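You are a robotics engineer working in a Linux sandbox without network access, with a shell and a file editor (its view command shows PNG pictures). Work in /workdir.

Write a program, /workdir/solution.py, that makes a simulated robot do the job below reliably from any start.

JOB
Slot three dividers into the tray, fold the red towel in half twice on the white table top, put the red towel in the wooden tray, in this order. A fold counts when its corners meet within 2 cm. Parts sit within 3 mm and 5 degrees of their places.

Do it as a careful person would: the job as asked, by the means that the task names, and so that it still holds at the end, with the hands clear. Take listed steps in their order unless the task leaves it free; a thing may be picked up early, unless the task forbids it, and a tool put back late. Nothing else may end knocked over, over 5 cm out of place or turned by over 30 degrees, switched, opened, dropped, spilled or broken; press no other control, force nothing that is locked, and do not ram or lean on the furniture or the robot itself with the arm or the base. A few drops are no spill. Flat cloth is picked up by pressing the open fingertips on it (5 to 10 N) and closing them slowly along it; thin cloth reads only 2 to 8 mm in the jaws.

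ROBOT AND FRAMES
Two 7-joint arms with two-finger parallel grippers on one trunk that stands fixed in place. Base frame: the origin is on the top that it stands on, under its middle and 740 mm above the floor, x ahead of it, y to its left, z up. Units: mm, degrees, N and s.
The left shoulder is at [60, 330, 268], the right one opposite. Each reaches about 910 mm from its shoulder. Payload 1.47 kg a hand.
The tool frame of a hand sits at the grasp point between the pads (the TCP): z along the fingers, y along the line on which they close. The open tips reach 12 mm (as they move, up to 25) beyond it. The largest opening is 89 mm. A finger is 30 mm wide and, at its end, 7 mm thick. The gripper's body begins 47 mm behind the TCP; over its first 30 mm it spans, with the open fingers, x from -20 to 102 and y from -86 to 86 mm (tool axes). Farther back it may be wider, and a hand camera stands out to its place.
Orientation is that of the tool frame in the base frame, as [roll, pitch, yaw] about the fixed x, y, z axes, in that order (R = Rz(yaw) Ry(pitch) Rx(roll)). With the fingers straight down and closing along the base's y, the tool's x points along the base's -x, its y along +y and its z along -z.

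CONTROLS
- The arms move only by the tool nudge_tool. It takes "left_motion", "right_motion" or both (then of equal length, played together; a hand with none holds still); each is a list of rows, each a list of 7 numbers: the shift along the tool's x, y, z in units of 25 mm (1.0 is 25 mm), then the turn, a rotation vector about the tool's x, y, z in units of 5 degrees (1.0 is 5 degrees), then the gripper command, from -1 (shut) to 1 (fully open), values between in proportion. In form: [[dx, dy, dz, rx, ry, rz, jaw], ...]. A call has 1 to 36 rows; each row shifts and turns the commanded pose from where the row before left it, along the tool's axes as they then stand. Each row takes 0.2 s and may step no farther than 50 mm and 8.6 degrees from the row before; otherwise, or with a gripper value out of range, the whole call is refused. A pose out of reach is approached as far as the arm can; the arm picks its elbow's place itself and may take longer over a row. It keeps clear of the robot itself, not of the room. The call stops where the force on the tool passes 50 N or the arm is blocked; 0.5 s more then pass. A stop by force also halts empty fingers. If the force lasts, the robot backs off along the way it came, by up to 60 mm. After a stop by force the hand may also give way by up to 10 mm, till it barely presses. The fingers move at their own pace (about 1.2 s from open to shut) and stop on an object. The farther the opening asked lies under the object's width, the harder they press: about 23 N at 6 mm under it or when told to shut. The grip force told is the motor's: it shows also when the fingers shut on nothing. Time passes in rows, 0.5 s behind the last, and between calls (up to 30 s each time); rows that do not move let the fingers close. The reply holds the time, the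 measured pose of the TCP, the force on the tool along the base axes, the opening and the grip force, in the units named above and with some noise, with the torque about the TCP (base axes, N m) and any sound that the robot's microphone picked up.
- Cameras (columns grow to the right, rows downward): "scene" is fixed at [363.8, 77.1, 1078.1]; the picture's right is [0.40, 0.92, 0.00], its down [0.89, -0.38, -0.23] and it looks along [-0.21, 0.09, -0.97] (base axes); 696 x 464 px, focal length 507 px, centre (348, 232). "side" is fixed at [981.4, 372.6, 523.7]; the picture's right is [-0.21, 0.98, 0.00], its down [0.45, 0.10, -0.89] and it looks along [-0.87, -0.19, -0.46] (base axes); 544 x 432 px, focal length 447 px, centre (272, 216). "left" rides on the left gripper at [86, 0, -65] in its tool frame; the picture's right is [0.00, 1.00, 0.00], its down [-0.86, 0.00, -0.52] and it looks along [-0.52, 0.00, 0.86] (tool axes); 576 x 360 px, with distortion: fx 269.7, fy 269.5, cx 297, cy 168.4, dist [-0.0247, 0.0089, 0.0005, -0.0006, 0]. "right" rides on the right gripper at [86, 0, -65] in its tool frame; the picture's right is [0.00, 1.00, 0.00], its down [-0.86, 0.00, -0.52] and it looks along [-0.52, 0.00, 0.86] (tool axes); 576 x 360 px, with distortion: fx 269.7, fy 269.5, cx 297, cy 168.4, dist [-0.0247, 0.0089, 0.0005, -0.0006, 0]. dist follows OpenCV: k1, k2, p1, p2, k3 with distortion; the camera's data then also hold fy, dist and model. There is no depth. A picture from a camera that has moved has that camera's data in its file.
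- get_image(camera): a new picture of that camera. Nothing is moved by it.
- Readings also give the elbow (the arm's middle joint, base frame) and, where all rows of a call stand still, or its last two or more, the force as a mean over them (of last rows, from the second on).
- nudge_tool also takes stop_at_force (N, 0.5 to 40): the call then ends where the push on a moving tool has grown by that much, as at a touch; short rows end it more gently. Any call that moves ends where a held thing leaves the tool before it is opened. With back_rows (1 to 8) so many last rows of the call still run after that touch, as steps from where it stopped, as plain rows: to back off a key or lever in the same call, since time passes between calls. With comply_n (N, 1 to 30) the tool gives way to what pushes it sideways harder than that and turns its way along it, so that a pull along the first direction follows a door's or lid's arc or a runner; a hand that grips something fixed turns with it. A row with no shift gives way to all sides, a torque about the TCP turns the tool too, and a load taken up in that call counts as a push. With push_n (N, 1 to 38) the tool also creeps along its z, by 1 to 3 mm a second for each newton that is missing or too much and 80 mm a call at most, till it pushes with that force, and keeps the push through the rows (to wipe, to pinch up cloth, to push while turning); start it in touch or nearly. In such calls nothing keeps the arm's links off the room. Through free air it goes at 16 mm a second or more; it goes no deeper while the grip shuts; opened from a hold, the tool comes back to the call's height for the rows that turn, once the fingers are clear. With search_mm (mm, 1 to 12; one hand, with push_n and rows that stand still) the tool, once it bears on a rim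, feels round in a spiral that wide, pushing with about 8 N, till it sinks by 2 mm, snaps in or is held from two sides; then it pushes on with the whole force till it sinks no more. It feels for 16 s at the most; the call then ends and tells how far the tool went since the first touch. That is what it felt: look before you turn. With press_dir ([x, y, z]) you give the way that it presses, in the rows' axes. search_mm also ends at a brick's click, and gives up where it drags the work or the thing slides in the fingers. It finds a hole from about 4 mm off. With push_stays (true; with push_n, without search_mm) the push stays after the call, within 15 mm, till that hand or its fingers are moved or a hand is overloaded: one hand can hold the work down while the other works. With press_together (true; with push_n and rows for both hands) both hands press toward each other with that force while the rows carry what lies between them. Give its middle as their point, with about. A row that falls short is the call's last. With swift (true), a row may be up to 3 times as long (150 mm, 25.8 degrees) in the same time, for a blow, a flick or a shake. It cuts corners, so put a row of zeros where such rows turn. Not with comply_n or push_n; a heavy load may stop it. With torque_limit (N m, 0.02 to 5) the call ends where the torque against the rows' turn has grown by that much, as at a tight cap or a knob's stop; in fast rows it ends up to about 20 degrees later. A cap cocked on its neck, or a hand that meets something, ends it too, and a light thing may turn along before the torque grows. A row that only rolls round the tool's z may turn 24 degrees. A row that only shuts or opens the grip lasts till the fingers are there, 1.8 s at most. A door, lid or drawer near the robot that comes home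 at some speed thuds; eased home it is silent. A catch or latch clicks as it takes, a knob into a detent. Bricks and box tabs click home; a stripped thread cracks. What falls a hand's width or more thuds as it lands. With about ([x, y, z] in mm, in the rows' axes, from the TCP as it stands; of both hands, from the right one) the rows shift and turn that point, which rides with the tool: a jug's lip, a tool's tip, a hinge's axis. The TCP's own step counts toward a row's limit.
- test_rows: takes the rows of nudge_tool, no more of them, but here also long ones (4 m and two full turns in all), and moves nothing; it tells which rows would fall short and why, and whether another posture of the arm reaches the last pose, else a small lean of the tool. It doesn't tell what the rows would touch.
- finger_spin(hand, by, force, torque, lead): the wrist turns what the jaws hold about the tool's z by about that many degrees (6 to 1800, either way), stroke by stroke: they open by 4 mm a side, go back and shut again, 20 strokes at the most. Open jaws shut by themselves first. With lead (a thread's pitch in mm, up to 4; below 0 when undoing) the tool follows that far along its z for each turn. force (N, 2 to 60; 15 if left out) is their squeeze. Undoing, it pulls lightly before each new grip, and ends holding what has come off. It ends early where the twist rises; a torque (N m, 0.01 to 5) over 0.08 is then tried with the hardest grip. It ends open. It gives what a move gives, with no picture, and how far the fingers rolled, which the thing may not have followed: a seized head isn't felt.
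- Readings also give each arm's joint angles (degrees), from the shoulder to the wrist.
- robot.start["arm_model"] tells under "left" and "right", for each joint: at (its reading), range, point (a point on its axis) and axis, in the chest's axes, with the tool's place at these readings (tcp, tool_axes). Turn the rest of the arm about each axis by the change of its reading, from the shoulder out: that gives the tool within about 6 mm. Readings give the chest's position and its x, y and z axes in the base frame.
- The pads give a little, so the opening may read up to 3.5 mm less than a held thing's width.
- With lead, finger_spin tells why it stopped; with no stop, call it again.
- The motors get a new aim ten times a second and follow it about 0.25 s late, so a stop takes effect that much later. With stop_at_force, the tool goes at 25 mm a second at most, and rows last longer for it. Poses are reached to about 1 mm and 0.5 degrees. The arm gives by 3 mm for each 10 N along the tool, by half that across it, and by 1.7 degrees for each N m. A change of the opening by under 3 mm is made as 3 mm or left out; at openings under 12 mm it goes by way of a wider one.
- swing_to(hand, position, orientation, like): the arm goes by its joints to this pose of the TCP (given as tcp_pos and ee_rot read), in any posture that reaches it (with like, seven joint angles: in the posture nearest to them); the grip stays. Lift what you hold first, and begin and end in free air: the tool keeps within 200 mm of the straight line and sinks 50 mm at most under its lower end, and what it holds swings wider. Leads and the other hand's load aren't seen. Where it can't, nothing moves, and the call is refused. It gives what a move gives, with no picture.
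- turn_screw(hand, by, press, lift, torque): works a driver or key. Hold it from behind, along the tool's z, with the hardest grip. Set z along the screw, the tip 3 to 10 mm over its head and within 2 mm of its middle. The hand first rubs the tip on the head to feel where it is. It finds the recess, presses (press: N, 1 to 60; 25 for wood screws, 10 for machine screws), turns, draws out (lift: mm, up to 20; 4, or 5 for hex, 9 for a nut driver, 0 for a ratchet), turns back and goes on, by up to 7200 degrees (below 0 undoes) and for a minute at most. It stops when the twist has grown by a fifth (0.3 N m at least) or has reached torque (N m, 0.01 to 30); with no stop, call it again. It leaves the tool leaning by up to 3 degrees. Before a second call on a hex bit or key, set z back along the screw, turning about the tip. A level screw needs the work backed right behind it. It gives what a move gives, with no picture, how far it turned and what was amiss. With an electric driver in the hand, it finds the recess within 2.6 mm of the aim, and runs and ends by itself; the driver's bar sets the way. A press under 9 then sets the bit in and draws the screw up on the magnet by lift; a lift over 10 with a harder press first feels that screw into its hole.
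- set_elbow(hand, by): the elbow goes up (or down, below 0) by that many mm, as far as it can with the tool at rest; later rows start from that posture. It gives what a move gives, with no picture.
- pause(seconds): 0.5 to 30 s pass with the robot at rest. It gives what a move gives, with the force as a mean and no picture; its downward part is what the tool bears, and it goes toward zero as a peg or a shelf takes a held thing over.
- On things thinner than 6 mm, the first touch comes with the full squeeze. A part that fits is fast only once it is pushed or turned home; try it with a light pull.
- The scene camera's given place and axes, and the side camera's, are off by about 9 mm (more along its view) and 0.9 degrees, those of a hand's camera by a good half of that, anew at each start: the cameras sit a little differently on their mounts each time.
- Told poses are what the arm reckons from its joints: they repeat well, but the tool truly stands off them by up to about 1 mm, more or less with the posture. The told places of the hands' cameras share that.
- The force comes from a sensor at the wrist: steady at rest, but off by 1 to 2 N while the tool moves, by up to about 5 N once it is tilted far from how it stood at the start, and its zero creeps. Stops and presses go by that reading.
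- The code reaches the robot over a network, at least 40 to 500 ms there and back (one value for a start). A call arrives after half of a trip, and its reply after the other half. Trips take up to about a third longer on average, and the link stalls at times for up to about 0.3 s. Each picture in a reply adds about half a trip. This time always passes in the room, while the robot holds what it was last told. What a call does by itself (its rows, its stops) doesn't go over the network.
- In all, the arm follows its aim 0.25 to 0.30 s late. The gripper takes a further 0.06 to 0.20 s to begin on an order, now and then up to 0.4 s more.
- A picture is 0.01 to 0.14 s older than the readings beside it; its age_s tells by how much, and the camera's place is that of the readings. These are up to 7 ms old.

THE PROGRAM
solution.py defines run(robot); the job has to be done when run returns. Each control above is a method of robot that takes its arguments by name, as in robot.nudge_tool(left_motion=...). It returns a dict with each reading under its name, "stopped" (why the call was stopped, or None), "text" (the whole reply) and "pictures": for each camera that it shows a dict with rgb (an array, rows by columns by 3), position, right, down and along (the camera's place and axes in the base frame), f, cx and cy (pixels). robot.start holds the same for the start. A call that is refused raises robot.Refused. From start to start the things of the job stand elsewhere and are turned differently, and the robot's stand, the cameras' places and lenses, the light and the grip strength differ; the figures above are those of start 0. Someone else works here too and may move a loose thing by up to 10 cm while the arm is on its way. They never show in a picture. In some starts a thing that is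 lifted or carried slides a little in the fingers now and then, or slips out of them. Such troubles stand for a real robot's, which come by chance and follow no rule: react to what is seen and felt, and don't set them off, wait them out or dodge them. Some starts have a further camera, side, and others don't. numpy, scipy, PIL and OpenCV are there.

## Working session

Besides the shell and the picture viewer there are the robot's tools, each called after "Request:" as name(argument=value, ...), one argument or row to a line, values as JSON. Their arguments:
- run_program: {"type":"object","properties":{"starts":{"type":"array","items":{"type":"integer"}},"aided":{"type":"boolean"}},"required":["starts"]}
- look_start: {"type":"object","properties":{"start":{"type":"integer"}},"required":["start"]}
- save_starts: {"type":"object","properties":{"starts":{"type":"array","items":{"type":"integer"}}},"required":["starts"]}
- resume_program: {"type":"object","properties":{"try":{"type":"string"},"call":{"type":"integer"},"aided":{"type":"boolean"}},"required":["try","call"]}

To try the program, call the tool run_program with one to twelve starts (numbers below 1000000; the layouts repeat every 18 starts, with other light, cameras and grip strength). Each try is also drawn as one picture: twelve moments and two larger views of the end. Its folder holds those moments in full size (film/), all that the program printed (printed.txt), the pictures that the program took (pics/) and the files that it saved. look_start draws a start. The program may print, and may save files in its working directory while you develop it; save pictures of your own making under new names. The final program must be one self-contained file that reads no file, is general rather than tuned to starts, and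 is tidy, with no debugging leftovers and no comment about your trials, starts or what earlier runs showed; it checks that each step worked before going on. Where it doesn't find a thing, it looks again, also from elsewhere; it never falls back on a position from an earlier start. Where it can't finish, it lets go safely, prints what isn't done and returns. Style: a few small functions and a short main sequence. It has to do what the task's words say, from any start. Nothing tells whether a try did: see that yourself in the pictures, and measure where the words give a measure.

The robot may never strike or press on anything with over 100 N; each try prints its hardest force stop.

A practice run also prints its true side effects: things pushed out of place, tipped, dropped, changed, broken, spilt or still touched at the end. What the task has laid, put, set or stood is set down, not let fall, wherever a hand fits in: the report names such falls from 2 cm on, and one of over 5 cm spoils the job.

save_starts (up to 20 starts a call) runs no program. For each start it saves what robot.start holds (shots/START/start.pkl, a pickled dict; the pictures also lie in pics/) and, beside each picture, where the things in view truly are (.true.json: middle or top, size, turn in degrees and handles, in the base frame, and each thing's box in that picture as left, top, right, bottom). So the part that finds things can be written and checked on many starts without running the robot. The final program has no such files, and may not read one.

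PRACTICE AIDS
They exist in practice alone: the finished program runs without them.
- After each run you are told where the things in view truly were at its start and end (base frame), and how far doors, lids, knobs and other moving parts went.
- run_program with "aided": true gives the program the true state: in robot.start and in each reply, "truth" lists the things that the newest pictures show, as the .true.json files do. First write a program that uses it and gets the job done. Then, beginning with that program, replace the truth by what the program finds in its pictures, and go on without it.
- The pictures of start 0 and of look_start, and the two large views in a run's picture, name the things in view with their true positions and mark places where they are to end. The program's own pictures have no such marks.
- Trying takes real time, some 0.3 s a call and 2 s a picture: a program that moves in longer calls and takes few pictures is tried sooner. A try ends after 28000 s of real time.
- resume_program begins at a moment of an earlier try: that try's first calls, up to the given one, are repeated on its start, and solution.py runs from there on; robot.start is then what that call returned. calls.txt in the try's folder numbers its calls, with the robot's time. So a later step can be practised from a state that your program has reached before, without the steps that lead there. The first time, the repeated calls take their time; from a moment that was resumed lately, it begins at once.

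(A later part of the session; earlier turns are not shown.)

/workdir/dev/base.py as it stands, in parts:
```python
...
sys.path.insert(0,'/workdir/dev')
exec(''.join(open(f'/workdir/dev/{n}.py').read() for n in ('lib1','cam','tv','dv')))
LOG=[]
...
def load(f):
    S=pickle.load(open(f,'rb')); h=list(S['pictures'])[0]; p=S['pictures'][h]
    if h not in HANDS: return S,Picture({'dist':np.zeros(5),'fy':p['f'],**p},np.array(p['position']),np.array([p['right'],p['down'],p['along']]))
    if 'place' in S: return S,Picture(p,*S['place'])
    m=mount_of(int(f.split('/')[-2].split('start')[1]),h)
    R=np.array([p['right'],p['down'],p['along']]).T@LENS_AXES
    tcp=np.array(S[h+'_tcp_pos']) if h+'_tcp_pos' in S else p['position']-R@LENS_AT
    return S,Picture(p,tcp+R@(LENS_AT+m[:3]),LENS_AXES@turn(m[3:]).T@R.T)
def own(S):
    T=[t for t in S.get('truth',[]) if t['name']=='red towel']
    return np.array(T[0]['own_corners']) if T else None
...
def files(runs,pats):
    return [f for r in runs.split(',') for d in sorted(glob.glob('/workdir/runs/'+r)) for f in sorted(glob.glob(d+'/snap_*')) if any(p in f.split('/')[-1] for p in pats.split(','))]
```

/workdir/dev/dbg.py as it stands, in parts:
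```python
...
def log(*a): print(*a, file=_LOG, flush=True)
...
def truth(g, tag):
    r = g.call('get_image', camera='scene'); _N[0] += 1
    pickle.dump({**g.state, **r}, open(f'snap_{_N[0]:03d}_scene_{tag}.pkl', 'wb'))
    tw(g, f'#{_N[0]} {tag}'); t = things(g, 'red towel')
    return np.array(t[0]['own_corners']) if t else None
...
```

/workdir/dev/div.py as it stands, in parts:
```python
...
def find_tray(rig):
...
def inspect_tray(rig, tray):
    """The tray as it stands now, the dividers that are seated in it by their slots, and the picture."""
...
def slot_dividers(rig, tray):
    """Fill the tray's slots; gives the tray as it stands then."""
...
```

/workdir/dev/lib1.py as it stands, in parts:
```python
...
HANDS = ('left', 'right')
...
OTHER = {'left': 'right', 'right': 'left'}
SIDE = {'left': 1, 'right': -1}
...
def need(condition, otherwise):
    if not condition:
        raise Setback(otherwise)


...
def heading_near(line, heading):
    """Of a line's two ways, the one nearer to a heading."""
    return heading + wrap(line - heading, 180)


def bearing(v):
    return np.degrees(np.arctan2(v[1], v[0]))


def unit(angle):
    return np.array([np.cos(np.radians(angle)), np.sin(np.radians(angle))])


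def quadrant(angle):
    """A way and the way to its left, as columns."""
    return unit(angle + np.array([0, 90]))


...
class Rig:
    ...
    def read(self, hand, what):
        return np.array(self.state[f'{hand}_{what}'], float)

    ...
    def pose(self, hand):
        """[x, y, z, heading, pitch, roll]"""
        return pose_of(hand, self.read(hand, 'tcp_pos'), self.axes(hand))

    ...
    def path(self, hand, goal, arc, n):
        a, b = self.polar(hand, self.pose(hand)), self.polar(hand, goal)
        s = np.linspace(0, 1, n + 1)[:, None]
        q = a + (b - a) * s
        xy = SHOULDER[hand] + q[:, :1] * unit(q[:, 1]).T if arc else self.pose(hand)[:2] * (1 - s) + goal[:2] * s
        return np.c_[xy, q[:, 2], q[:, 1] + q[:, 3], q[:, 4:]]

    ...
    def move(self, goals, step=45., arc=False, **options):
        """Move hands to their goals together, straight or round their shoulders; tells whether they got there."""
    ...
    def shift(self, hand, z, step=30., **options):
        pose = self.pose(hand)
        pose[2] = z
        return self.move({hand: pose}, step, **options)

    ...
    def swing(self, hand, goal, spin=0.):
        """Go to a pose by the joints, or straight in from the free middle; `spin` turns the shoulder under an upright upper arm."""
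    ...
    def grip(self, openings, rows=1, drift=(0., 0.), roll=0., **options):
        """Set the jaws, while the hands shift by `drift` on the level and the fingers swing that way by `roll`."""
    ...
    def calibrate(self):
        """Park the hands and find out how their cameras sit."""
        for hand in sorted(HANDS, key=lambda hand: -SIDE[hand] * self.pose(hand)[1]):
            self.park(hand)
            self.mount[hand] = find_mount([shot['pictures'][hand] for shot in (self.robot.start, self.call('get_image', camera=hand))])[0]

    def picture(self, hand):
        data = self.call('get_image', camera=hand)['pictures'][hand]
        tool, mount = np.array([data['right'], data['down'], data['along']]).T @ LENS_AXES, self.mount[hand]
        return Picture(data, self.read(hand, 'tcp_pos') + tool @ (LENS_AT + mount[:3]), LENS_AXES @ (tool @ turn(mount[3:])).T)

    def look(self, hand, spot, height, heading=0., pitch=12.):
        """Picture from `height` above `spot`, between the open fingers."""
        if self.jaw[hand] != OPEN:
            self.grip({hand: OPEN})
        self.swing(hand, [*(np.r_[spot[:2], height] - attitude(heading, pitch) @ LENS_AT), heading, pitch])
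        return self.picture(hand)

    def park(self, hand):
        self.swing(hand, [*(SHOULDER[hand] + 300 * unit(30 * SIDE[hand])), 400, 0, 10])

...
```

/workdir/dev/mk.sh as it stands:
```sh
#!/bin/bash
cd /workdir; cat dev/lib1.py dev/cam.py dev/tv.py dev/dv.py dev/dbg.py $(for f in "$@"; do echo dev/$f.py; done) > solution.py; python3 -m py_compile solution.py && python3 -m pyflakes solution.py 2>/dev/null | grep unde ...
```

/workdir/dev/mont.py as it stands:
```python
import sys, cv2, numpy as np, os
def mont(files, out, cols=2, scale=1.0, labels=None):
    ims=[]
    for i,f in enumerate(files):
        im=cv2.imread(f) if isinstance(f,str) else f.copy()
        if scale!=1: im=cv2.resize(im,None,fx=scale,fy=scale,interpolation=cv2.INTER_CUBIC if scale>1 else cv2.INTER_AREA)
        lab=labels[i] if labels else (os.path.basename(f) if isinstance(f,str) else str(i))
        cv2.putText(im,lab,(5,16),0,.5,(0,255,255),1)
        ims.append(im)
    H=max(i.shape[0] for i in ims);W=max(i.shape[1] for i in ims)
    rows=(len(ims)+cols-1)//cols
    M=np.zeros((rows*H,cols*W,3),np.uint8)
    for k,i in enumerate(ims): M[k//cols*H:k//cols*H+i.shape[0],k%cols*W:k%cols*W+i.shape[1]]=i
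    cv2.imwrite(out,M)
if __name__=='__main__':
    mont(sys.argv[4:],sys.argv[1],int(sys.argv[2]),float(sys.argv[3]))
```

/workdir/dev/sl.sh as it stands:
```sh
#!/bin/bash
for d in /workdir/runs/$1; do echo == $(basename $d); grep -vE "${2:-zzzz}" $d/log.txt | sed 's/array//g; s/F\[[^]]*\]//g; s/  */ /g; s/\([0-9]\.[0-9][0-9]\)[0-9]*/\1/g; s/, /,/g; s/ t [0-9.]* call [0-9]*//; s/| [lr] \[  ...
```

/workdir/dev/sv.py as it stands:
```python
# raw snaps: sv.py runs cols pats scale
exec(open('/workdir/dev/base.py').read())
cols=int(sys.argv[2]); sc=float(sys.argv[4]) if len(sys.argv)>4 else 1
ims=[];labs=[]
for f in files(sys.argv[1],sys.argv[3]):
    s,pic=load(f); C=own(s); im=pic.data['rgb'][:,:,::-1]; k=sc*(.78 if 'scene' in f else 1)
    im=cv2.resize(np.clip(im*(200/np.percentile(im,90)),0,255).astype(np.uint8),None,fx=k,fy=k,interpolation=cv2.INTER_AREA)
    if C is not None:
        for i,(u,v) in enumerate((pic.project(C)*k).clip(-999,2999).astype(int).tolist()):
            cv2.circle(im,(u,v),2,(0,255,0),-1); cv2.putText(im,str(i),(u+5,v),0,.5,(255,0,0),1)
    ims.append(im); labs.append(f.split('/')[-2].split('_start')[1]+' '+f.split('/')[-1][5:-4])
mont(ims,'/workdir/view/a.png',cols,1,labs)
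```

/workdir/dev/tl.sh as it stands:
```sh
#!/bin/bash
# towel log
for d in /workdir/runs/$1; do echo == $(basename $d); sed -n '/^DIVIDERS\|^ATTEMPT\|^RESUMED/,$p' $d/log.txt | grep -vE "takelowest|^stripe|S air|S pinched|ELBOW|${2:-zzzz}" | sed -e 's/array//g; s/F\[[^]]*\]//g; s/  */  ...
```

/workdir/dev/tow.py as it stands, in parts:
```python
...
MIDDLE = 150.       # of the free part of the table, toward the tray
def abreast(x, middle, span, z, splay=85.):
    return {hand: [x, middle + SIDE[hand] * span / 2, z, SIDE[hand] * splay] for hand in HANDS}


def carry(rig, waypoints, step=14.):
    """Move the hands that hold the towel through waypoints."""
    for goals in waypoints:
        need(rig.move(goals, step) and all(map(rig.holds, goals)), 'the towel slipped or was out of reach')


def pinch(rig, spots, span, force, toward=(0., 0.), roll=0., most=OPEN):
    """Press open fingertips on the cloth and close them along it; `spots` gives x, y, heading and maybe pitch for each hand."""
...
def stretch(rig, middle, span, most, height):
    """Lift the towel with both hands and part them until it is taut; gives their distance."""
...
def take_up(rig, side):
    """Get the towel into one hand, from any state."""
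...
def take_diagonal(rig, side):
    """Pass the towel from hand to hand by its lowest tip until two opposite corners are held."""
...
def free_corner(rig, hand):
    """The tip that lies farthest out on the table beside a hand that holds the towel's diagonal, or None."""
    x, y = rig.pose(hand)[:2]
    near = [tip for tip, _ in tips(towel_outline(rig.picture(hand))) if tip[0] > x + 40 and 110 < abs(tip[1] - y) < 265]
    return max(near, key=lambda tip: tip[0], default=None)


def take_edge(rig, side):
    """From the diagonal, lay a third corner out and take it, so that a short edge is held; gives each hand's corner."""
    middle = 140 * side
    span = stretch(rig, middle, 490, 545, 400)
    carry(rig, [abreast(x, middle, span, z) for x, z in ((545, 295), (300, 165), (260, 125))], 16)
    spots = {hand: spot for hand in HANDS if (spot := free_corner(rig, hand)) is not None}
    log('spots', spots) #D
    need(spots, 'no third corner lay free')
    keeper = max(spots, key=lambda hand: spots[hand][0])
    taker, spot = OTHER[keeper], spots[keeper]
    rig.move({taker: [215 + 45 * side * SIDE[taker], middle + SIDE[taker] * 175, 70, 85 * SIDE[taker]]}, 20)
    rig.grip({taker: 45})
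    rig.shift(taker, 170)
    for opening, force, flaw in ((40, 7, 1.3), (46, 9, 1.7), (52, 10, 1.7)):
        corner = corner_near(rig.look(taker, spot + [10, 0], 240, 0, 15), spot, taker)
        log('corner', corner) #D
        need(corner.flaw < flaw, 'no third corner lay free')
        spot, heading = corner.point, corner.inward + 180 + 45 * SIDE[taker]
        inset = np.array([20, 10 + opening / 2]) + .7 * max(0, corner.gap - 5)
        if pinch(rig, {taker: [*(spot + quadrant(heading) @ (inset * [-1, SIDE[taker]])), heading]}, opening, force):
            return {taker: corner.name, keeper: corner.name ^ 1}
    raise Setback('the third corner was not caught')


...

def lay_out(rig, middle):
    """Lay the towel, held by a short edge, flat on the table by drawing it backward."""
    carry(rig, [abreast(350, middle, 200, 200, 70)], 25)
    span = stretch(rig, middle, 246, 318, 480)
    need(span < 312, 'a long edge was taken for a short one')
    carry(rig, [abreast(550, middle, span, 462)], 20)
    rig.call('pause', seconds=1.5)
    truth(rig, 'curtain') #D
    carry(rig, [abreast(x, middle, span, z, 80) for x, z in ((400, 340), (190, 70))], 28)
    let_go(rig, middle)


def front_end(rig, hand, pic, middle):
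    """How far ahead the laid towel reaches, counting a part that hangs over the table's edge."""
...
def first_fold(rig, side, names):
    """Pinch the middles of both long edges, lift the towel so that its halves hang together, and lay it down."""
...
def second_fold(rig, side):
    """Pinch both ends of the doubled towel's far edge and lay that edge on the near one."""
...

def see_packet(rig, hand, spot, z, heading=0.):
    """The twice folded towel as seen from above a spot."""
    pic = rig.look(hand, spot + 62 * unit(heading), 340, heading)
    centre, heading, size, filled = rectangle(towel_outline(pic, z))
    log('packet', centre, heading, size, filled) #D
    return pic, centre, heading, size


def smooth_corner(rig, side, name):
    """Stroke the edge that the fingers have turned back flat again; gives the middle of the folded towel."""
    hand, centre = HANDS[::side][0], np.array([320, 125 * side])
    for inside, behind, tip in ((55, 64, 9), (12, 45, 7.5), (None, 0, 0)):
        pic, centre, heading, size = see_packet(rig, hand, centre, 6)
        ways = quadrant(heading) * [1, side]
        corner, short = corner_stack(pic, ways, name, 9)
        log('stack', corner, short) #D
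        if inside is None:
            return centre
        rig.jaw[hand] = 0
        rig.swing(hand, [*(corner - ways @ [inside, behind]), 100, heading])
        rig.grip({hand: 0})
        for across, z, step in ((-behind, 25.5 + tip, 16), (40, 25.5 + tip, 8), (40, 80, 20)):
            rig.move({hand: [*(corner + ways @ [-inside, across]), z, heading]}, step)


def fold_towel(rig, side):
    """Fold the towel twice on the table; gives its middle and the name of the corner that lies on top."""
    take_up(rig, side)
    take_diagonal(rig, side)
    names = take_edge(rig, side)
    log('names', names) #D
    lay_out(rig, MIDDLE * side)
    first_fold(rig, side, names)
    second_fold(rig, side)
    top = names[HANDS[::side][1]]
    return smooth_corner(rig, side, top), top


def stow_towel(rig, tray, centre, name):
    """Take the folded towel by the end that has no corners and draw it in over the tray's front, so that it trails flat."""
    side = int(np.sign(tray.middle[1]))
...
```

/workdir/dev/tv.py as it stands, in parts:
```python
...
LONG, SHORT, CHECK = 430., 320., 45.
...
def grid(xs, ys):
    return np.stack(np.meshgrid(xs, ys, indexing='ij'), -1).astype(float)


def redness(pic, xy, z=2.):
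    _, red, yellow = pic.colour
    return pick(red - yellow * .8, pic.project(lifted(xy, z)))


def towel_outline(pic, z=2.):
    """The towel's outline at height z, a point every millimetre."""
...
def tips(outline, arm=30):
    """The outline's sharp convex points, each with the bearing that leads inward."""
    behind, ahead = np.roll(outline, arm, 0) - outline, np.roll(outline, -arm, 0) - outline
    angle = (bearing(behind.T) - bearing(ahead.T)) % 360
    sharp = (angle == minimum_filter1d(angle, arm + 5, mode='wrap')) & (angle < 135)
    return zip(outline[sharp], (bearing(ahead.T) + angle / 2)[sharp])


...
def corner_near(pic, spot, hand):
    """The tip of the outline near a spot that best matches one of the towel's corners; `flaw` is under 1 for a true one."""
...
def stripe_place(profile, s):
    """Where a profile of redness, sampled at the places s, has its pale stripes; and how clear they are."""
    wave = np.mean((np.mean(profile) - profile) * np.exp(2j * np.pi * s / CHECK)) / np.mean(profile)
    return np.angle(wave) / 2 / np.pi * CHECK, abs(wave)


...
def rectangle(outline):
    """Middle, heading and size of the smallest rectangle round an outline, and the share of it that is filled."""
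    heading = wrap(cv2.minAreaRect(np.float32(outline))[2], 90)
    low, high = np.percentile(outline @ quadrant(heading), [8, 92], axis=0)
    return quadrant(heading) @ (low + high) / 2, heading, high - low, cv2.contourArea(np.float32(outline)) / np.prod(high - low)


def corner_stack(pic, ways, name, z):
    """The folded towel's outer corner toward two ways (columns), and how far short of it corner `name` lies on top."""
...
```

View /workdir/view/a.png

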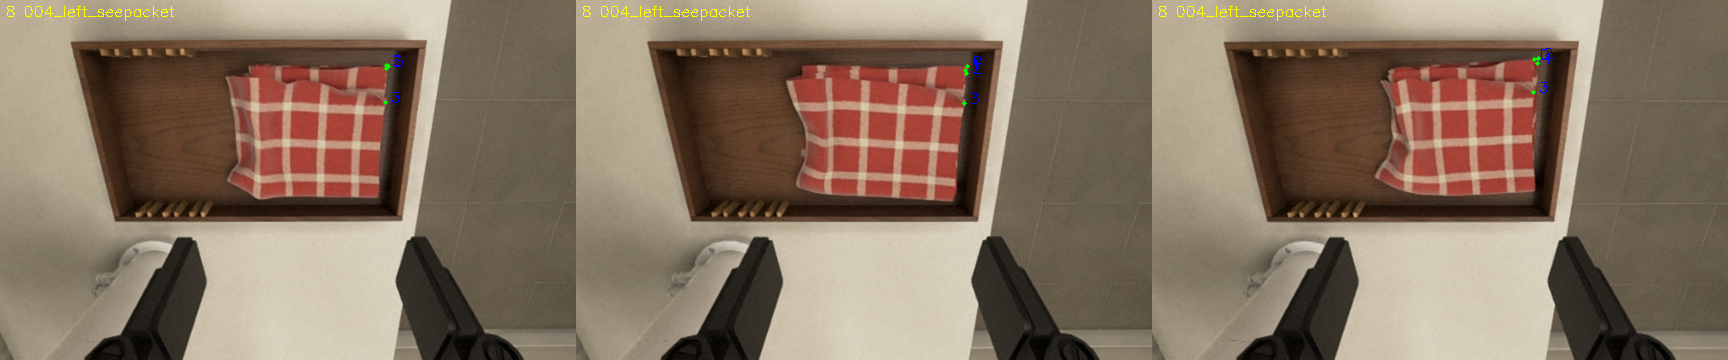

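```bash
cd /workdir; cp dev/tow.py dev/tow4.py; python3 - <<'E'
s=open('/workdir/dev/tow.py').read()
def rep(a,b):
    global s
    assert s.count(a)==1,(s.count(a),a)
    s=s.replace(a,b)
rep('''    """The tip that lies farthest out on the table beside a hand that holds the towel's diagonal, or None."""
    x, y = rig.pose(hand)[:2]
    near = [tip for tip, _ in tips(towel_outline(rig.picture(hand))) if tip[0] > x + 40 and 110 < abs(tip[1] - y) < 265]
    return max(near, key=lambda tip: tip[0], default=None)
''','''    """The corner that lies farthest out on the table beside a hand that holds the towel's diagonal, or None."""
    (x, y), pic = rig.pose(hand)[:2], rig.picture(hand)
    near = [tip for tip, _ in tips(towel_outline(pic)) if tip[0] > x + 40 and 110 < abs(tip[1] - y) < 265]
    return corner_near(pic, max(near, key=lambda tip: tip[0]), OTHER[hand]) if near else None
''')
rep('''    spots = {hand: spot for hand in HANDS if (spot := free_corner(rig, hand)) is not None}
    log('spots', spots) #D
    need(spots, 'no third corner lay free')
    keeper = max(spots, key=lambda hand: spots[hand][0])
    taker, spot = OTHER[keeper], spots[keeper]
''','''    free = {hand: corner for hand in HANDS if (corner := free_corner(rig, hand))}
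    log('free', free) #D
    need(free, 'no third corner lay free')
    # The far hand's corner ends on top, where corners 0 and 2 stay flat best.
    keeper = min(free, key=lambda hand: free[hand].flaw + .5 * (free[hand].name % 2 == (SIDE[hand] == side)))
    taker, spot = OTHER[keeper], free[keeper].point
''')
rep('''def lay_out(rig, middle):''','''def lay_out(rig, middle, taker):''')
rep('''    need(span < 312, 'a long edge was taken for a short one')
''','''    need(span < 312, 'a long edge was taken for a short one')
    truth(rig, 'before') #D
    askew = abreast(350, middle, .75 * span, 400)
    askew[taker][2] += .64 * span
    carry(rig, [askew], 25)
    truth(rig, 'askew') #D
    carry(rig, [abreast(350, middle, span, 480)], 25)
''')
rep("((400, 340), (190, 70))","((415, 340), (190, 70))")
rep("lay_out(rig, MIDDLE * side)","lay_out(rig, MIDDLE * side, next(iter(names)))")
i=s.index('def see_packet'); s=s[:i]+'''def see_packet(rig, hand, spot, z, heading=0.):
    """The twice folded towel as seen from above a spot."""
    pic = rig.look(hand, spot + 62 * unit(heading), 340, heading)
    centre, heading, size, filled = rectangle(towel_outline(pic, z))
    log('packet', centre, heading, size, filled) #D
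    return pic, centre, heading, size


def smooth_corner(rig, side, name):
    """Stroke the edge that the fingers have turned back flat again; gives the folded towel's middle, heading and size."""
    hand, centre = HANDS[::side][0], np.array([320, 125 * side])
    for inside, behind, tip in ((55, 64, 9), (12, 45, 7.5), (None, 0, 0)):
        pic, centre, heading, size = see_packet(rig, hand, centre, 6)
        ways = quadrant(heading) * [1, side]
        corner, short = corner_stack(pic, ways, name, 9)
        log('stack', corner, short) #D
        if inside is None or inside < 50 and short[1] < 8:
            return centre, heading, size
        rig.jaw[hand] = 0
        rig.swing(hand, [*(corner - ways @ [inside, behind]), 100, heading])
        rig.grip({hand: 0})
        for across, z, step in ((-behind, 25.5 + tip, 16), (40, 25.5 + tip, 8), (40, 80, 20)):
            rig.move({hand: [*(corner + ways @ [-inside, across]), z, heading]}, step)


def fold_towel(rig, side):
    """Fold the towel twice on the table; gives its middle, heading and size, and the name of the corner that lies on top."""
    take_up(rig, side)
    take_diagonal(rig, side)
    names = take_edge(rig, side)
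    log('names', names) #D
    lay_out(rig, MIDDLE * side, next(iter(names)))
    first_fold(rig, side, names)
    second_fold(rig, side)
    top = names[HANDS[::side][1]]
    return *smooth_corner(rig, side, top), top


def stow_towel(rig, tray, centre, heading, size, name):
    """Take the folded towel by the end that has no corners and draw it in over the tray's front, so that it trails flat."""
    side = int(np.sign(tray.middle[1]))
    hand, place, ahead = HANDS[::side][0], tray.middle - 52 * unit(tray.heading), heading_near(tray.heading, 0)
    spot, onward = centre - (size[0] / 2 - 38) * unit(heading), unit(heading)
    need(pinch(rig, {hand: [*spot, heading + 90 * side]}, 56, 10, onward), 'the folded towel was not caught')

    def at(x, z):
        return {hand: [*(place + x * unit(ahead)), z, ahead + 90 * side]}

    front = (tray.middle - place) @ unit(ahead) + 230
    carry(rig, [{hand: [*(spot + x * onward), z, heading + 90 * side]} for x, z in ((50, 130), (140, 250))])
    truth(rig, 'hanging') #D
    carry(rig, [{hand: [place[0] + front, 300 * side, 280, 90 * side]}, at(front, 280), at(front, 220)], 20)
    carry(rig, [at(92, 165), at(17, 100), at(-38, 48)], 12)
    rig.move(at(-38, 25), 4, stop_at_force=3)
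    truth(rig, 'laid') #D
    rig.grip({hand: 56}, 10, -24 * unit(ahead), push_n=4)
    rig.shift(hand, 130, 14)
    pic, centre, heading, size = see_packet(rig, hand, place, 12, 90 * side)
    log('stack', *corner_stack(pic, quadrant(heading) * [1, side], name, 15)) #D
'''
open('/workdir/dev/tow.py','w').write(s)
E
cat > dev/x17.py <<'E'
@guarded
def run(robot):
    rig = Rig(robot); rig.truth = robot.start.get('truth', [])
    rig.calibrate()
    tray = slot_dividers(rig, find_tray(rig)); log('DIVIDERS', rig.state['t'], _C[0])
    side = int(np.sign(tray.middle[1]))
    for attempt in range(2):
        log('ATTEMPT', attempt, rig.state['t'], _C[0])
        try:
            packet = fold_towel(rig, side); log('FOLDED', packet, _C[0])
            tray = inspect_tray(rig, tray)[0]
            stow_towel(rig, tray, *packet); log('STOWED')
            break
        except Setback as e:
            log('SETBACK', e); truth(rig, 'setback')
    for hand in HANDS: rig.park(hand)
E
dev/mk.sh div tow x17
```

```text
(no output)
```

Request:
run_program(
  starts=[0],
  aided=true,
)

```text
start 0: the program ran to its end; ended at 533 s after 291 calls; force stops 0; side effects: none; picture: runs/093_start0/film.png
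truly, at the start (base frame, mm): tray divider middle [280.0, -180.0, 30.0], turned 178.0 degrees; tray divider middle [281.0, -140.0, 30.0], turned 178.0 degrees; tray divider middle [282.0, -100.0, 30.0], turned 178.0 degrees; red towel middle [234.0, 113.0, 22.0], its own corners [[336.0, 174.0, 1.0], [249.0, 229.0, 1.0], [83.0, 60.0, 1.0], [291.0, 15.0, 1.0]], 28% lying open; white table top top [100.0, 200.0, 0.0], turned 90.0 degrees; wooden tray top [274.0, 550.0, 6.0], turned 90.0 degrees; wooden tray middle [222.0, 550.0, 20.0], turned 90.0 degrees; slotted block middle [281.0, -140.0, 11.0], turned 178.0 degrees
truly, at the end (base frame, mm): tray divider middle [145.0, 551.0, 30.0], turned -90.0 degrees; tray divider middle [110.0, 551.0, 30.0], turned -90.0 degrees; tray divider middle [74.0, 551.0, 30.0], turned -90.0 degrees; red towel middle [331.0, 147.0, -8.0], its own corners [[263.0, 306.0, 3.0], [166.0, 59.0, 46.0], [444.0, 72.0, -73.0], [459.0, 280.0, -106.0]], 57% lying open; white table top top [100.0, 200.0, 0.0], turned 90.0 degrees; wooden tray top [275.0, 551.0, 6.0], turned 90.0 degrees; wooden tray middle [222.0, 551.0, 20.0], turned 90.0 degrees
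```

```bash
cd /workdir; sed -i 's/|ELBOW|/|/; s/| cut -c1/| sed "s, t [0-9.]* call, c,; s,| [lr] \\[ *320.-*480.400[^w]*w[0-9.]*,," | cut -c1/' dev/tl.sh; dev/tl.sh '093*' zzz 170
```

```text
== 093_start0
DIVIDERS 149.2 78
ATTEMPT 0 149.2 78
 T #16 findtowel c 84 ([[336,174,1],[249,229,1],[83,60,1],[291,15,1]],0.28,71.0,'spread',277)
 S heap c 89 | l [210 70 51 -60 0 0] w2.4  
lowest (([336.2,86.1,388.8]),[14.44,10.23,32.11])
length 301.15
lowest (([364.3,102.2,154.1]),[15.06,26.76,43.14])
length 535.86
 S taut 538 c 133 | l [350 409 400 85 0 0] w1.5 | r [ 350 -129 399 -85 0 0] w2.0 
 T #25 freecorner c 137 ([[261,-138,118],[347,57,1],[260,419,121],[399,198,4]],0.29,139.0,'spread',557)
 T #26 freecorner c 138 ([[261,-138,118],[347,57,1],[260,419,121],[399,198,4]],0.29,139.0,'spread',557)
free {'left': Corner(point=([396.4,201.6]),inward=-177.71,name=3,flaw=0.77,gap=3.74),'right': Corner(point=([312.2,107.2]),inward=-92.33,name=2,flaw=2.44,gap=11.48)}
 T #27 takeedge c 144 ([[202,-83,1],[327,66,1],[261,419,121],[404,197,4]],0.38,140.0,'spread',519)
corner Corner(point=([404.3,199.5]),inward=171.84,name=3,flaw=0.62,gap=1.53)
 S closed c 149 | l [260 406 125 85 0 0] w1.5 | r [370 199 26 -53 0 0] w3.6 
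names {'right': 3,'left': 2}
 S taut 276 c 157 | l [350 288 480 85 0 0] w1.5 | r [350 12 480 -85 0 0] w2.4 
 T #28 before c 158 ([[331,2,59],[378,309,94],[351,301,477],[369,-3,442]],0.09,491.0,'spread',514)
 T #29 askew c 160 ([[281,33,167],[397,118,41],[351,265,397],[366,26,522]],0.17,550.0,'spread',490)
 T #30 curtain c 164 ([[532,11,40],[600,290,76],[550,298,459],[569,5,407]],0.14,473.0,'spread',508)
 T #31 firstfold c 173 ([[449,22,-124],[470,340,-76],[185,312,4],[217,3,8]],0.64,33.0,'spread',429)
edges [342.5 155.6] 6.23 304.94
SETBACK the towel did not lie flat
 T #32 setback c 174 ([[449,22,-124],[470,340,-76],[185,312,4],[217,3,8]],0.64,33.0,'spread',429)
ATTEMPT 1 323.9 174
 T #33 findtowel c 179 ([[449,22,-124],[470,340,-76],[185,312,4],[217,3,8]],0.64,33.0,'spread',429)
 S heap c 184 | l [319 130 52 -38 0 0] w0.0  
 S heap c 187 | l [320 130 42 -38 0 0] w0.0  
 S closed c 192 | l [322 128 26 -38 0 0] w3.2  
lowest (([318.9,112.9,431.8]),[43.16,49.35,68.58])
lowest (([332.8,-10. ,420.4]),[55.05,42.63,20.00])
length 269.58
lowest (([345.6,30.9,150.1]),[45.92,23.74,10.37])
length 539.85
 S taut 550 c 247 | l [350 415 399 85 0 0] w2.0 | r [ 350 -135 400 -85 0 0] w1.5 
 T #45 freecorner c 251 ([[409,86,1],[260,-136,122],[385,196,1],[262,423,124]],0.35,143.0,'spread',559)
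 T #46 freecorner c 252 ([[409,86,1],[260,-136,122],[385,196,1],[262,423,124]],0.35,143.0,'spread',559)
free {'left': Corner(point=([388. ,192.6]),inward=177.67,name=3,flaw=1.18,gap=18.11),'right': Corner(point=([406.7,85.9]),inward=-178.39,name=0,flaw=0.93,gap=5.78)}
 T #47 takeedge c 258 ([[416,77,1],[260,-137,122],[380,194,1],[290,326,1]],0.4,128.0,'spread',479)
corner Corner(point=([415.3,75.2]),inward=-176.42,name=0,flaw=0.55,gap=1.53)
STOP 487.2 stopped in row 12 (left hand): the held thing left the tool; the commanded pose is now the measured one
 S closed c 264 | l [381 79 26 49 0 0] w2.0 | r [ 260 -133 125 -85 0 0] w1.5 
names {'left': 0,'right': 1}
 S taut 276 c 272 | l [350 288 480 85 0 0] w2.0 | r [350 12 480 -85 0 0] w1.5 
 T #48 before c 273 ([[352,312,454],[350,9,477],[255,31,92],[358,284,56]],0.12,483.0,'spread',502)
 T #49 askew c 275 ([[352,276,547],[350,45,397],[286,221,38],[341,291,153]],0.12,559.0,'spread',516)
 T #50 curtain c 279 ([[552,312,438],[550,11,459],[472,54,67],[549,283,39]],0.12,468.0,'spread',500)
 T #51 firstfold c 288 ([[263,306,3],[166,59,46],[444,72,-73],[459,280,-106]],0.57,46.0,'spread',397)
edges [342.5 159.4] -3.21 272.75
SETBACK the towel did not lie flat
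 T #52 setback c 289 ([[263,306,3],[166,59,46],[444,72,-73],[459,280,-106]],0.57,46.0,'spread',397)
```

```bash
cd /workdir; python3 dev/sv.py '093*' 4 '028,029,030,031,048,049,050,051' .82
```

```text
(no output)
```

View /workdir/view/a.png

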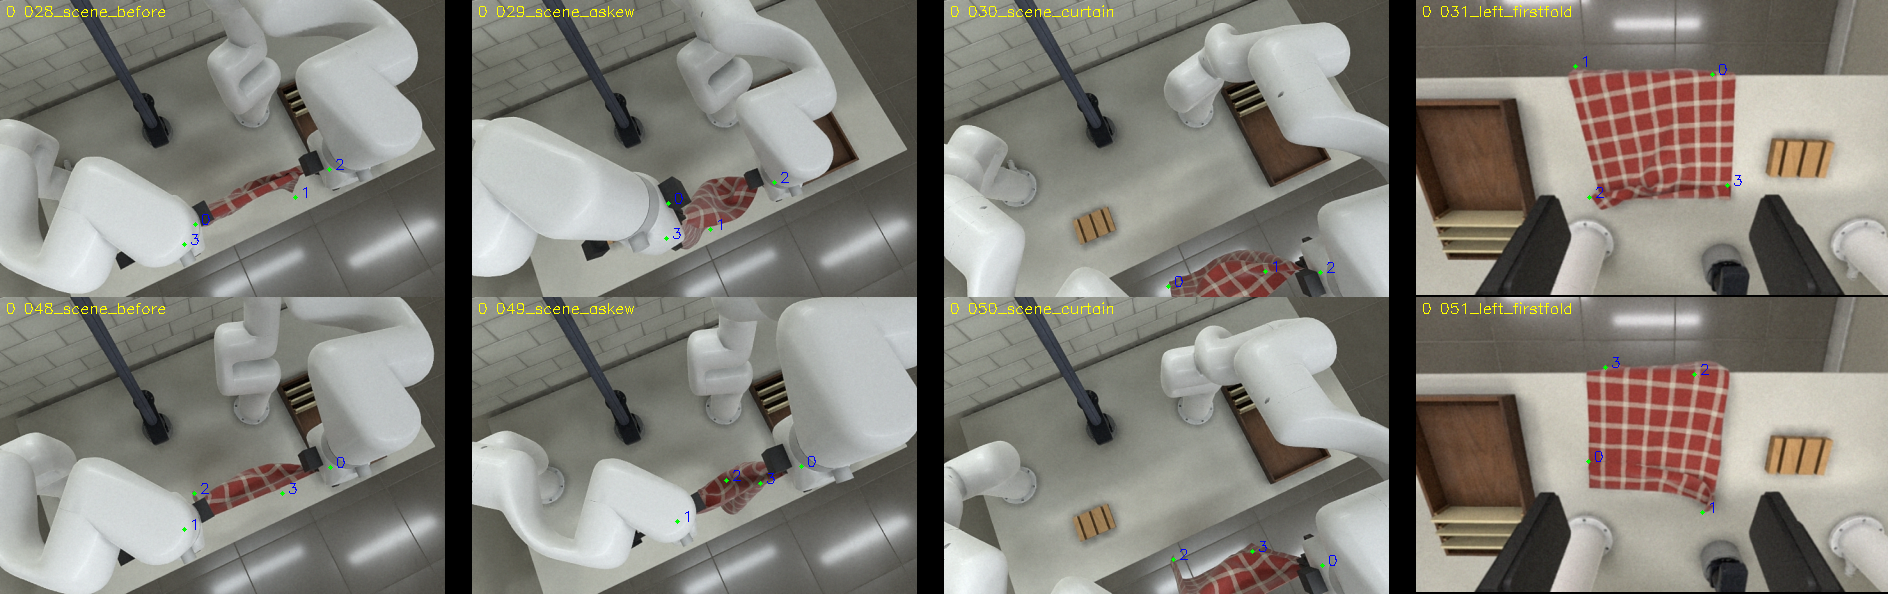

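```bash
cd /workdir; cat > dev/t21.py <<'E'
exec(open('/workdir/dev/base.py').read())
def wave(pic,c,axis,R=50):
    s=np.arange(-R,R+1,2.); g=grid(s,s); r=np.nan_to_num(redness(pic,c+g)); w=np.exp(-(g**2).sum(-1)/(R*.75)**2); r=(r-(r*w).sum()/w.sum())*w
    best=max((abs((r*np.exp(2j*np.pi*(g@unit(90*axis+a))/p)).sum()),a,p) for a in np.arange(-15,15.1,.5) for p in np.arange(40,50,.5))
    return best[1:]
for f in files(sys.argv[1],sys.argv[2]):
    S,pic=load(f); o=towel_outline(pic); cy=(o[:,1].max()+o[:,1].min())/2
    out=[]
    for x in (300,380):
        for y in (-90,0,90):
            (a,p),(b,q)=wave(pic,np.array([x,cy+y]),0),wave(pic,np.array([x,cy+y]),1)
            out.append('%5.1f(%4.1f,%4.1f)'%(b-a,p,q))
    C=own(S); print(f[14:40],'front-left corner',np.argmax(C[:,0]-C[:,2]+C[:,1]),*out)
E
python3 dev/t21.py '084*,093*' firstfold; python3 dev/t21.py '040*,033_start8' 'run,findcorner'
```

```text
084_start12/snap_034_right front-left corner 3  -2.5(45.0,45.0)  -2.5(45.0,44.5)  -3.0(44.5,45.0)   0.5(46.0,44.5)  -2.0(45.5,44.5)  -3.0(45.5,44.5)
093_start0/snap_031_left_f front-left corner 1   2.0(44.5,43.5) -12.0(42.0,40.5)  -2.0(45.0,44.0)   0.0(44.0,44.0)  -5.0(44.5,43.5)  -3.5(45.0,44.0)
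093_start0/snap_051_left_f front-left corner 3   2.5(45.0,43.5)  -0.5(45.0,42.5)  -2.5(48.5,42.5)   1.0(45.5,46.0)  -0.5(45.5,45.0)   0.5(46.5,41.5)
040_start8/snap_002_left_r front-left corner 1   6.5(46.0,49.5)  -1.0(49.5,44.0)   0.0(44.5,40.5) -22.5(49.5,49.5) -10.0(49.5,46.0)  -1.0(45.5,40.0)
040_start8/snap_003_right_ front-left corner 1   0.5(44.5,42.5)  -1.0(45.0,45.5)  -0.5(44.5,48.0)  -0.5(45.5,42.5)   1.5(40.5,47.0)   1.0(46.0,49.5)
040_start8/snap_008_left_r front-left corner 2   1.0(45.5,46.0)   0.5(46.0,46.0)  -1.5(45.5,45.0)  -0.5(46.5,46.5)  -1.5(46.0,46.0)  -1.5(46.5,45.5)
033_start8/snap_019_left_f front-left corner 2   0.0(43.5,49.5)   0.0(45.5,48.0)   0.0(42.0,49.5)   0.0(49.5,44.0)   0.0(48.0,49.5)  30.0(49.5,49.5)
033_start8/snap_023_left_f front-left corner 2   1.5(45.0,48.0)   0.0(44.5,42.0)   2.5(44.5,48.0)   5.5(44.0,40.0)   1.0(43.0,45.0)   0.0(42.5,44.5)
033_start8/snap_024_right_ front-left corner 2   2.0(45.0,41.5)   1.5(47.0,44.0)  19.0(40.0,40.0)   1.0(45.0,46.0)   1.5(40.0,49.0)  -7.5(40.0,49.5)
```

```bash
cd /workdir; python3 dev/sv.py '093*' 3 '025,026,027,045,046,047' 1.08
```

```text
(no output)
```

View /workdir/view/a.png

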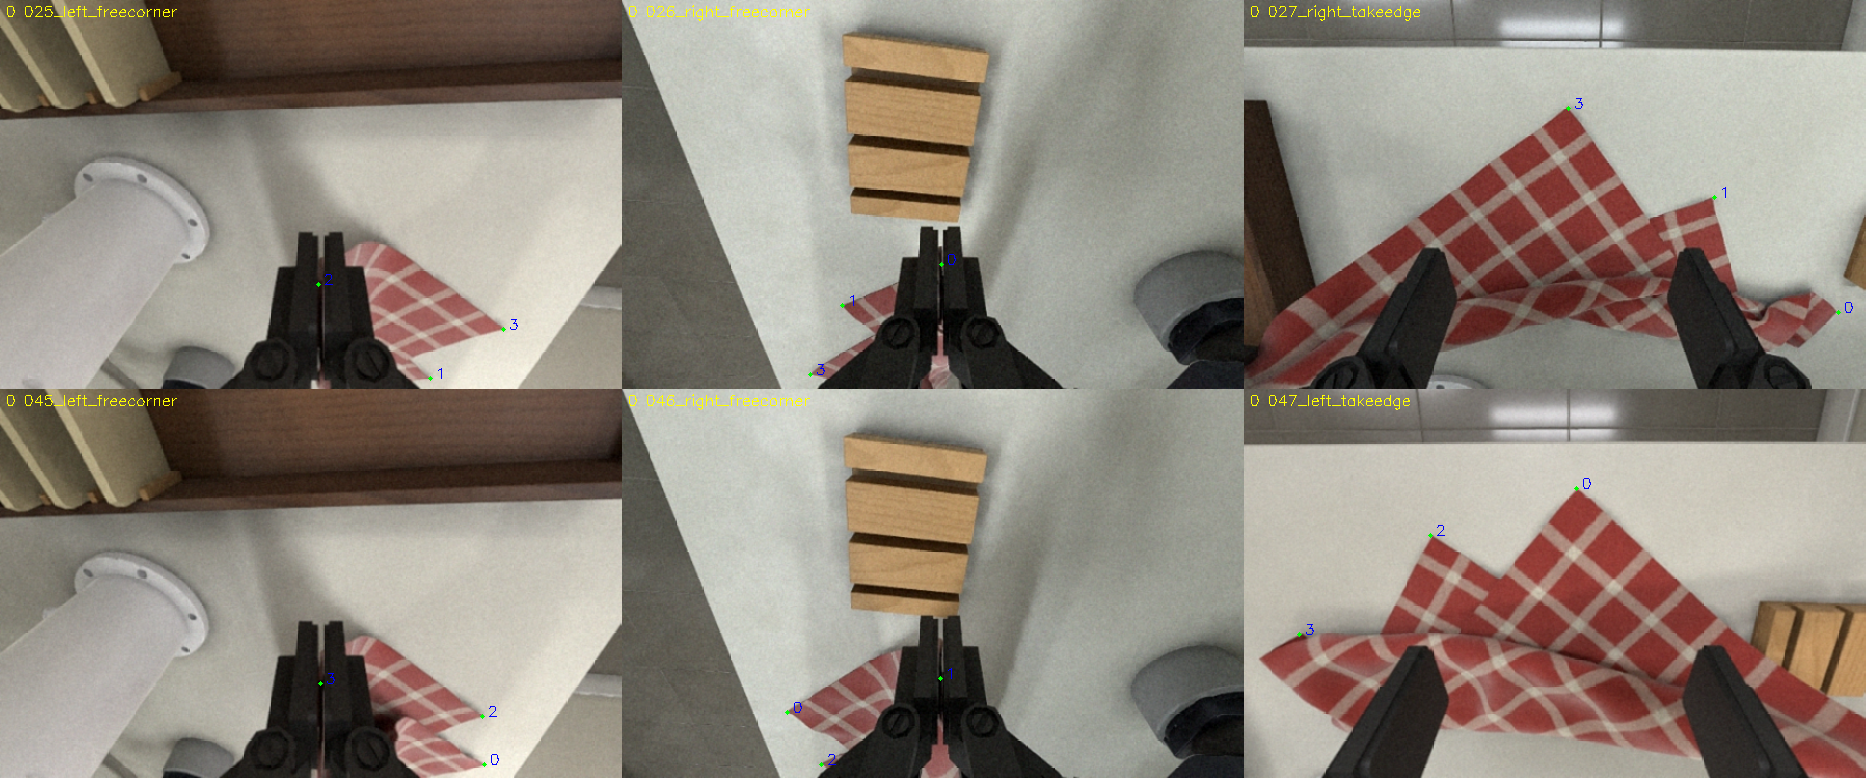

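```bash
cd /workdir; for d in runs/033_start*; do echo $d; grep -E " T .*(curtain|half)" $d/log.txt | sed 's/ t [0-9.]* call [0-9]*//; s/, /,/g' | head -n 2 | cut -c1-120; done; grep -h -B1 -A12 "def curtain\|def lay_" runs/033_start8/solution.py | head -n 40
```

```text
runs/033_start10
  T #17 curtain ([[492,-5,50],[483,313,69],[481,313,456],[503,-2,428]],0.09,470.0)
  T #18 half ([[433,-4,1],[414,312,1],[251,313,231],[272,0,201]],0.47,244.0)
runs/033_start12
  T #17 curtain ([[479,-13,455],[494,-312,421],[453,-337,54],[428,-24,69]],0.12,466.0)
  T #18 half ([[252,-14,231],[253,-312,194],[403,-338,1],[370,-20,1]],0.48,241.0)
runs/033_start2
runs/033_start5
runs/033_start8
  T #20 curtain ([[481,10,454],[483,320,421],[501,334,52],[489,24,71]],0.08,465.0)
  T #21 half ([[251,11,230],[242,321,198],[430,337,1],[411,32,1]],0.48,240.0)
runs/033_start9
  T #17 curtain ([[481,16,456],[500,312,427],[490,349,48],[502,27,46]],0.1,461.0)
  T #18 half ([[251,17,231],[259,313,198],[447,358,1],[468,34,-7]],0.54,235.0)
```

```bash
cd /workdir; cat > dev/ed.py <<'E'
class Ed:
    def __init__(s,n): s.f=f'/workdir/dev/{n}.py'; s.s=open(s.f).read()
    def rep(s,a,b):
        assert s.s.count(a)==1,(s.s.count(a),a); s.s=s.s.replace(a,b)
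    def between(s,a,b,new):
        i=s.s.index(a); j=s.s.index(b,i) if b else len(s.s); s.s=s.s[:i]+new+s.s[j:]
    def save(s): open(s.f,'w').write(s.s)
E
python3 - <<'E'
import sys; sys.path.insert(0,'/workdir/dev')
from ed import Ed
t=Ed('tow')
t.between("    truth(rig, 'before')","    carry(rig, [abreast(550, middle","")
t.rep("def lay_out(rig, middle, taker):","def lay_out(rig, middle):")
t.rep("lay_out(rig, MIDDLE * side, next(iter(names)))","lay_out(rig, MIDDLE * side)")
t.rep("((415, 340), (190, 70))","((545, 420), (190, 70))")
t.rep("""    span = stretch(rig, middle, 490, 545, 400)
    carry(rig, [abreast(x, middle, span, z) for x, z in ((545, 295), (300, 165), (260, 125))], 16)
""","""    carry(rig, [abreast(350, middle, 490, 400)], 25)
    carry(rig, [abreast(x, middle, 524, z) for x, z in ((545, 305), (300, 172), (260, 130))], 16)
""")
t.between("    centre, heading, width = long_edges","    rig.swing(near, abreast(280","""    outline = towel_outline(pic)
    across = outline[np.abs(outline[:, 0] - 400) < 20, 1].mean()
    ends = stripe_ends(pic, outline, np.array([front_end(rig, near, pic, across) - LONG / 2, across]))
    heading, width = bearing(ends['left'] - ends['right']) - 90, np.linalg.norm(ends['left'] - ends['right']) + 44
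    log('ends', ends, heading, width) #D
    need(abs(width - SHORT) < 28 and abs(heading) < 15, 'the towel did not lie flat')
    spots = {hand: [*(end + unit(heading) * (4 if names[hand] > 1 else -4)), heading + 90 * SIDE[hand]] for hand, end in ends.items()}
""")
t.save()
v=Ed('tv')
v.between("def long_edges","def outer_corner",'''def stripe_ends(pic, outline, point):
    """For each hand, where the cross stripe nearest to a point comes within 22 mm of the towel's long edge on that side."""
    def centred(at):
        s = np.arange(-CHECK, CHECK)
        place, clear = stripe_place(redness(pic, at + grid(s, np.arange(-15, 16, 3))).mean(1), s)
        log('stripe', at, place, clear) #D
        need(clear > .08, 'the towel did not lie flat')
        return at + [place, 0]

    ends = dict.fromkeys(HANDS, centred(point))
    for hand, _ in product(HANDS, range(9)):
        room = cv2.pointPolygonTest(np.float32(outline), ends[hand], True) - 22
        ends[hand] = centred(ends[hand] + [0, SIDE[hand] * min(room, 25)])
    return ends


''')
v.save()
E
cat > dev/t22.py <<'E'
exec(open('/workdir/dev/base.py').read())
for f in files(sys.argv[1],sys.argv[2]):
    S,pic=load(f); outline=towel_outline(pic); across = outline[np.abs(outline[:, 0] - 400) < 20, 1].mean()
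    for x in (283,335):
        LOG.clear()
        try: ends=stripe_ends(pic,outline,np.array([x,across])); print(f[14:40],ends,bearing(ends['left'] - ends['right']) - 90, np.linalg.norm(ends['left'] - ends['right']) + 44,min(float(l.split()[-1]) for l in LOG))
        except Setback as e: print(e,LOG[-1])
E
python3 dev/t22.py '084*,093*' firstfold; dev/mk.sh div tow x17
```

```text
084_start12/snap_034_right {'left': array([288.1, -44. ]), 'right': array([ 287.2, -309. ])} -0.2004718224670512 309.01059604136367 0.17469985662422702
084_start12/snap_034_right {'left': array([333., -45.]), 'right': array([ 332.4, -311. ])} -0.1189589108036131 310.0049885995004 0.22316227620921208
093_start0/snap_031_left_f {'left': array([274.8, 273.6]), 'right': array([310.4,  24. ])} 8.1285036376525 296.1364098299666 0.1592269350567554
093_start0/snap_031_left_f {'left': array([319.8, 280.6]), 'right': array([355.6,  28. ])} 8.05776425719715 299.1952250219075 0.1808284294365957
093_start0/snap_051_left_f {'left': array([299.8, 275.1]), 'right': array([277.3,  46.9])} -5.622202848405905 273.3171173138643 0.11381113354990972
093_start0/snap_051_left_f {'left': array([346.2, 270.1]), 'right': array([325.2,  48.8])} -5.41864496690151 266.26387569941124 0.17387149239888933
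```

```bash
cd /workdir; sed -i 's/ends\[hand\], True) - 22/ends[hand], True) - 20/; s/comes within 22 mm of/comes within 20 mm of/' dev/tv.py; sed -i "s/ends\['right'\]) + 44/ends['right']) + 45/" dev/tow.py; dev/mk.sh div tow x17
```

```text
(no output)
```

Request:
run_program(
  starts=[10],
  aided=true,
)

```text
start 10: the program ran to its end; ended at 479 s after 270 calls; force stops 0; side effects: none; picture: runs/094_start10/film.png
truly, at the start (base frame, mm): tray divider middle [296.0, -152.0, 30.0], turned 173.0 degrees; tray divider middle [301.0, -112.0, 30.0], turned 173.0 degrees; tray divider middle [306.0, -72.0, 30.0], turned 173.0 degrees; red towel middle [234.0, 74.0, 20.0], its own corners [[328.0, 141.0, 1.0], [240.0, 188.0, 23.0], [83.0, 20.0, 1.0], [293.0, -11.0, 3.0]], 26% lying open; white table top top [100.0, 200.0, 0.0], turned 90.0 degrees; wooden tray top [274.0, 550.0, 6.0], turned 90.0 degrees; wooden tray middle [222.0, 550.0, 20.0], turned 90.0 degrees; slotted block middle [301.0, -112.0, 11.0], turned 173.0 degrees
truly, at the end (base frame, mm): tray divider middle [145.0, 551.0, 30.0], turned -90.0 degrees; tray divider middle [110.0, 552.0, 30.0], turned -90.0 degrees; tray divider middle [74.0, 551.0, 30.0], turned -90.0 degrees; red towel middle [329.0, 168.0, -8.0], its own corners [[462.0, 319.0, -106.0], [446.0, 23.0, -74.0], [109.0, 73.0, 14.0], [220.0, 290.0, 2.0]], 59% lying open; white table top top [100.0, 200.0, 0.0], turned 90.0 degrees; wooden tray top [275.0, 551.0, 6.0], turned 90.0 degrees; wooden tray middle [222.0, 551.0, 20.0], turned 90.0 degrees
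```

```bash
cd /workdir; dev/tl.sh '094*' 'lowest|freecorner' 170; python3 dev/t21.py '094*' firstfold
```

```text
== 094_start10
DIVIDERS 133.9 78
ATTEMPT 0 133.9 78
 T #16 findtowel c 84 ([[328,141,1],[240,188,23],[83,20,1],[293,-11,3]],0.27,66.0,'spread',273)
 S heap c 89 | l [241 80 52 -54 0 0] w2.4  
length 266.29
length 534.19
free {'left': Corner(point=([395.8,202. ]),inward=-179.05,name=0,flaw=0.72,gap=5.29),'right': Corner(point=([370.8,134.4]),inward=-97.18,name=3,flaw=2.23,gap=12.22)}
 T #30 takeedge c 144 ([[415,205,1],[259,415,121],[405,87,1],[108,-47,1]],0.51,144.0,'spread',500)
corner Corner(point=([414.4,205.8]),inward=170.68,name=0,flaw=0.96,gap=1.47)
 S closed c 149 | l [260 402 130 85 0 0] w2.0 | r [379 207 27 -55 0 0] w2.8 
names {'right': 0,'left': 1}
 S taut 276 c 157 | l [351 288 481 85 0 0] w2.0 | r [350 12 480 -85 0 0] w2.4 
 T #31 curtain c 160 ([[559,-5,427],[551,299,454],[457,317,94],[567,22,59]],0.1,474.0,'spread',482)
 T #32 firstfold c 169 ([[215,2,3],[123,283,48],[388,327,1],[460,62,-88]],0.65,48.0,'spread',425)
front 468.0 -0.32
ends {'left': ([237.8,266. ]),'right': ([287.7,37.6])} 12.32 278.78
SETBACK the towel did not lie flat
 T #33 setback c 170 ([[215,2,3],[123,283,48],[388,327,1],[460,62,-88]],0.65,48.0,'spread',425)
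ATTEMPT 1 297.0 170
 T #34 findtowel c 175 ([[215,2,3],[123,283,48],[388,327,1],[460,62,-88]],0.65,48.0,'spread',425)
 S heap c 180 | l [290 149 52 -38 0 0] w0.0  
 S heap c 183 | l [290 150 42 -38 0 0] w0.0  
 S closed c 188 | l [292 149 26 -38 0 0] w2.4  
length 289.93
length 538.97
free {'left': Corner(point=([351.1,198.8]),inward=-177.54,name=3,flaw=2.34,gap=35.70),'right': Corner(point=([401.4,58.6]),inward=172.11,name=3,flaw=0.75,gap=4.42)}
 T #48 takeedge c 244 ([[302,362,1],[332,207,1],[261,-128,125],[405,55,1]],0.37,136.0,'spread',507)
corner Corner(point=([404.3,52.9]),inward=177.89,name=3,flaw=0.60,gap=1.69)
 S closed c 249 | l [370 60 26 43 0 0] w4.0 | r [ 261 -122 130 -85 0 0] w1.6 
names {'left': 3,'right': 2}
 S taut 252 c 253 | l [349 276 480 85 0 0] w2.0 | r [349 24 479 -85 0 0] w1.6 
 T #49 curtain c 256 ([[527,337,54],[467,65,63],[552,22,456],[567,291,427]],0.09,468.0,'spread',511)
 T #50 firstfold c 265 ([[462,319,-106],[446,23,-74],[109,73,14],[220,290,2]],0.59,35.0,'spread',446)
front 458.0 -0.41
 T #51 frontend c 267 ([[462,319,-106],[446,23,-74],[109,73,14],[220,290,2]],0.59,35.0,'spread',446)
seeming 69.0
ends {'left': ([338.1,291. ]),'right': ([315.3,76.5])} -6.07 260.76
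SETBACK the towel did not lie flat
 T #52 setback c 268 ([[462,319,-106],[446,23,-74],[109,73,14],[220,290,2]],0.59,35.0,'spread',446)
094_start10/snap_032_left_ front-left corner 2  -1.5(45.0,44.0)  -0.5(44.5,44.5)  -1.0(42.5,49.5)  -2.0(45.5,41.5)   0.5(44.5,45.0) -10.5(45.0,48.5)
094_start10/snap_050_left_ front-left corner 0   8.0(44.5,45.5)  16.0(41.5,40.0)   0.5(45.0,42.5)   4.0(45.0,44.5)   1.5(45.0,43.0)   2.0(45.5,43.5)
```

```bash
cd /workdir; python3 dev/sv.py '094*' 3 '030,031,032,048,049,050' 1.08
```

```text
(no output)
```

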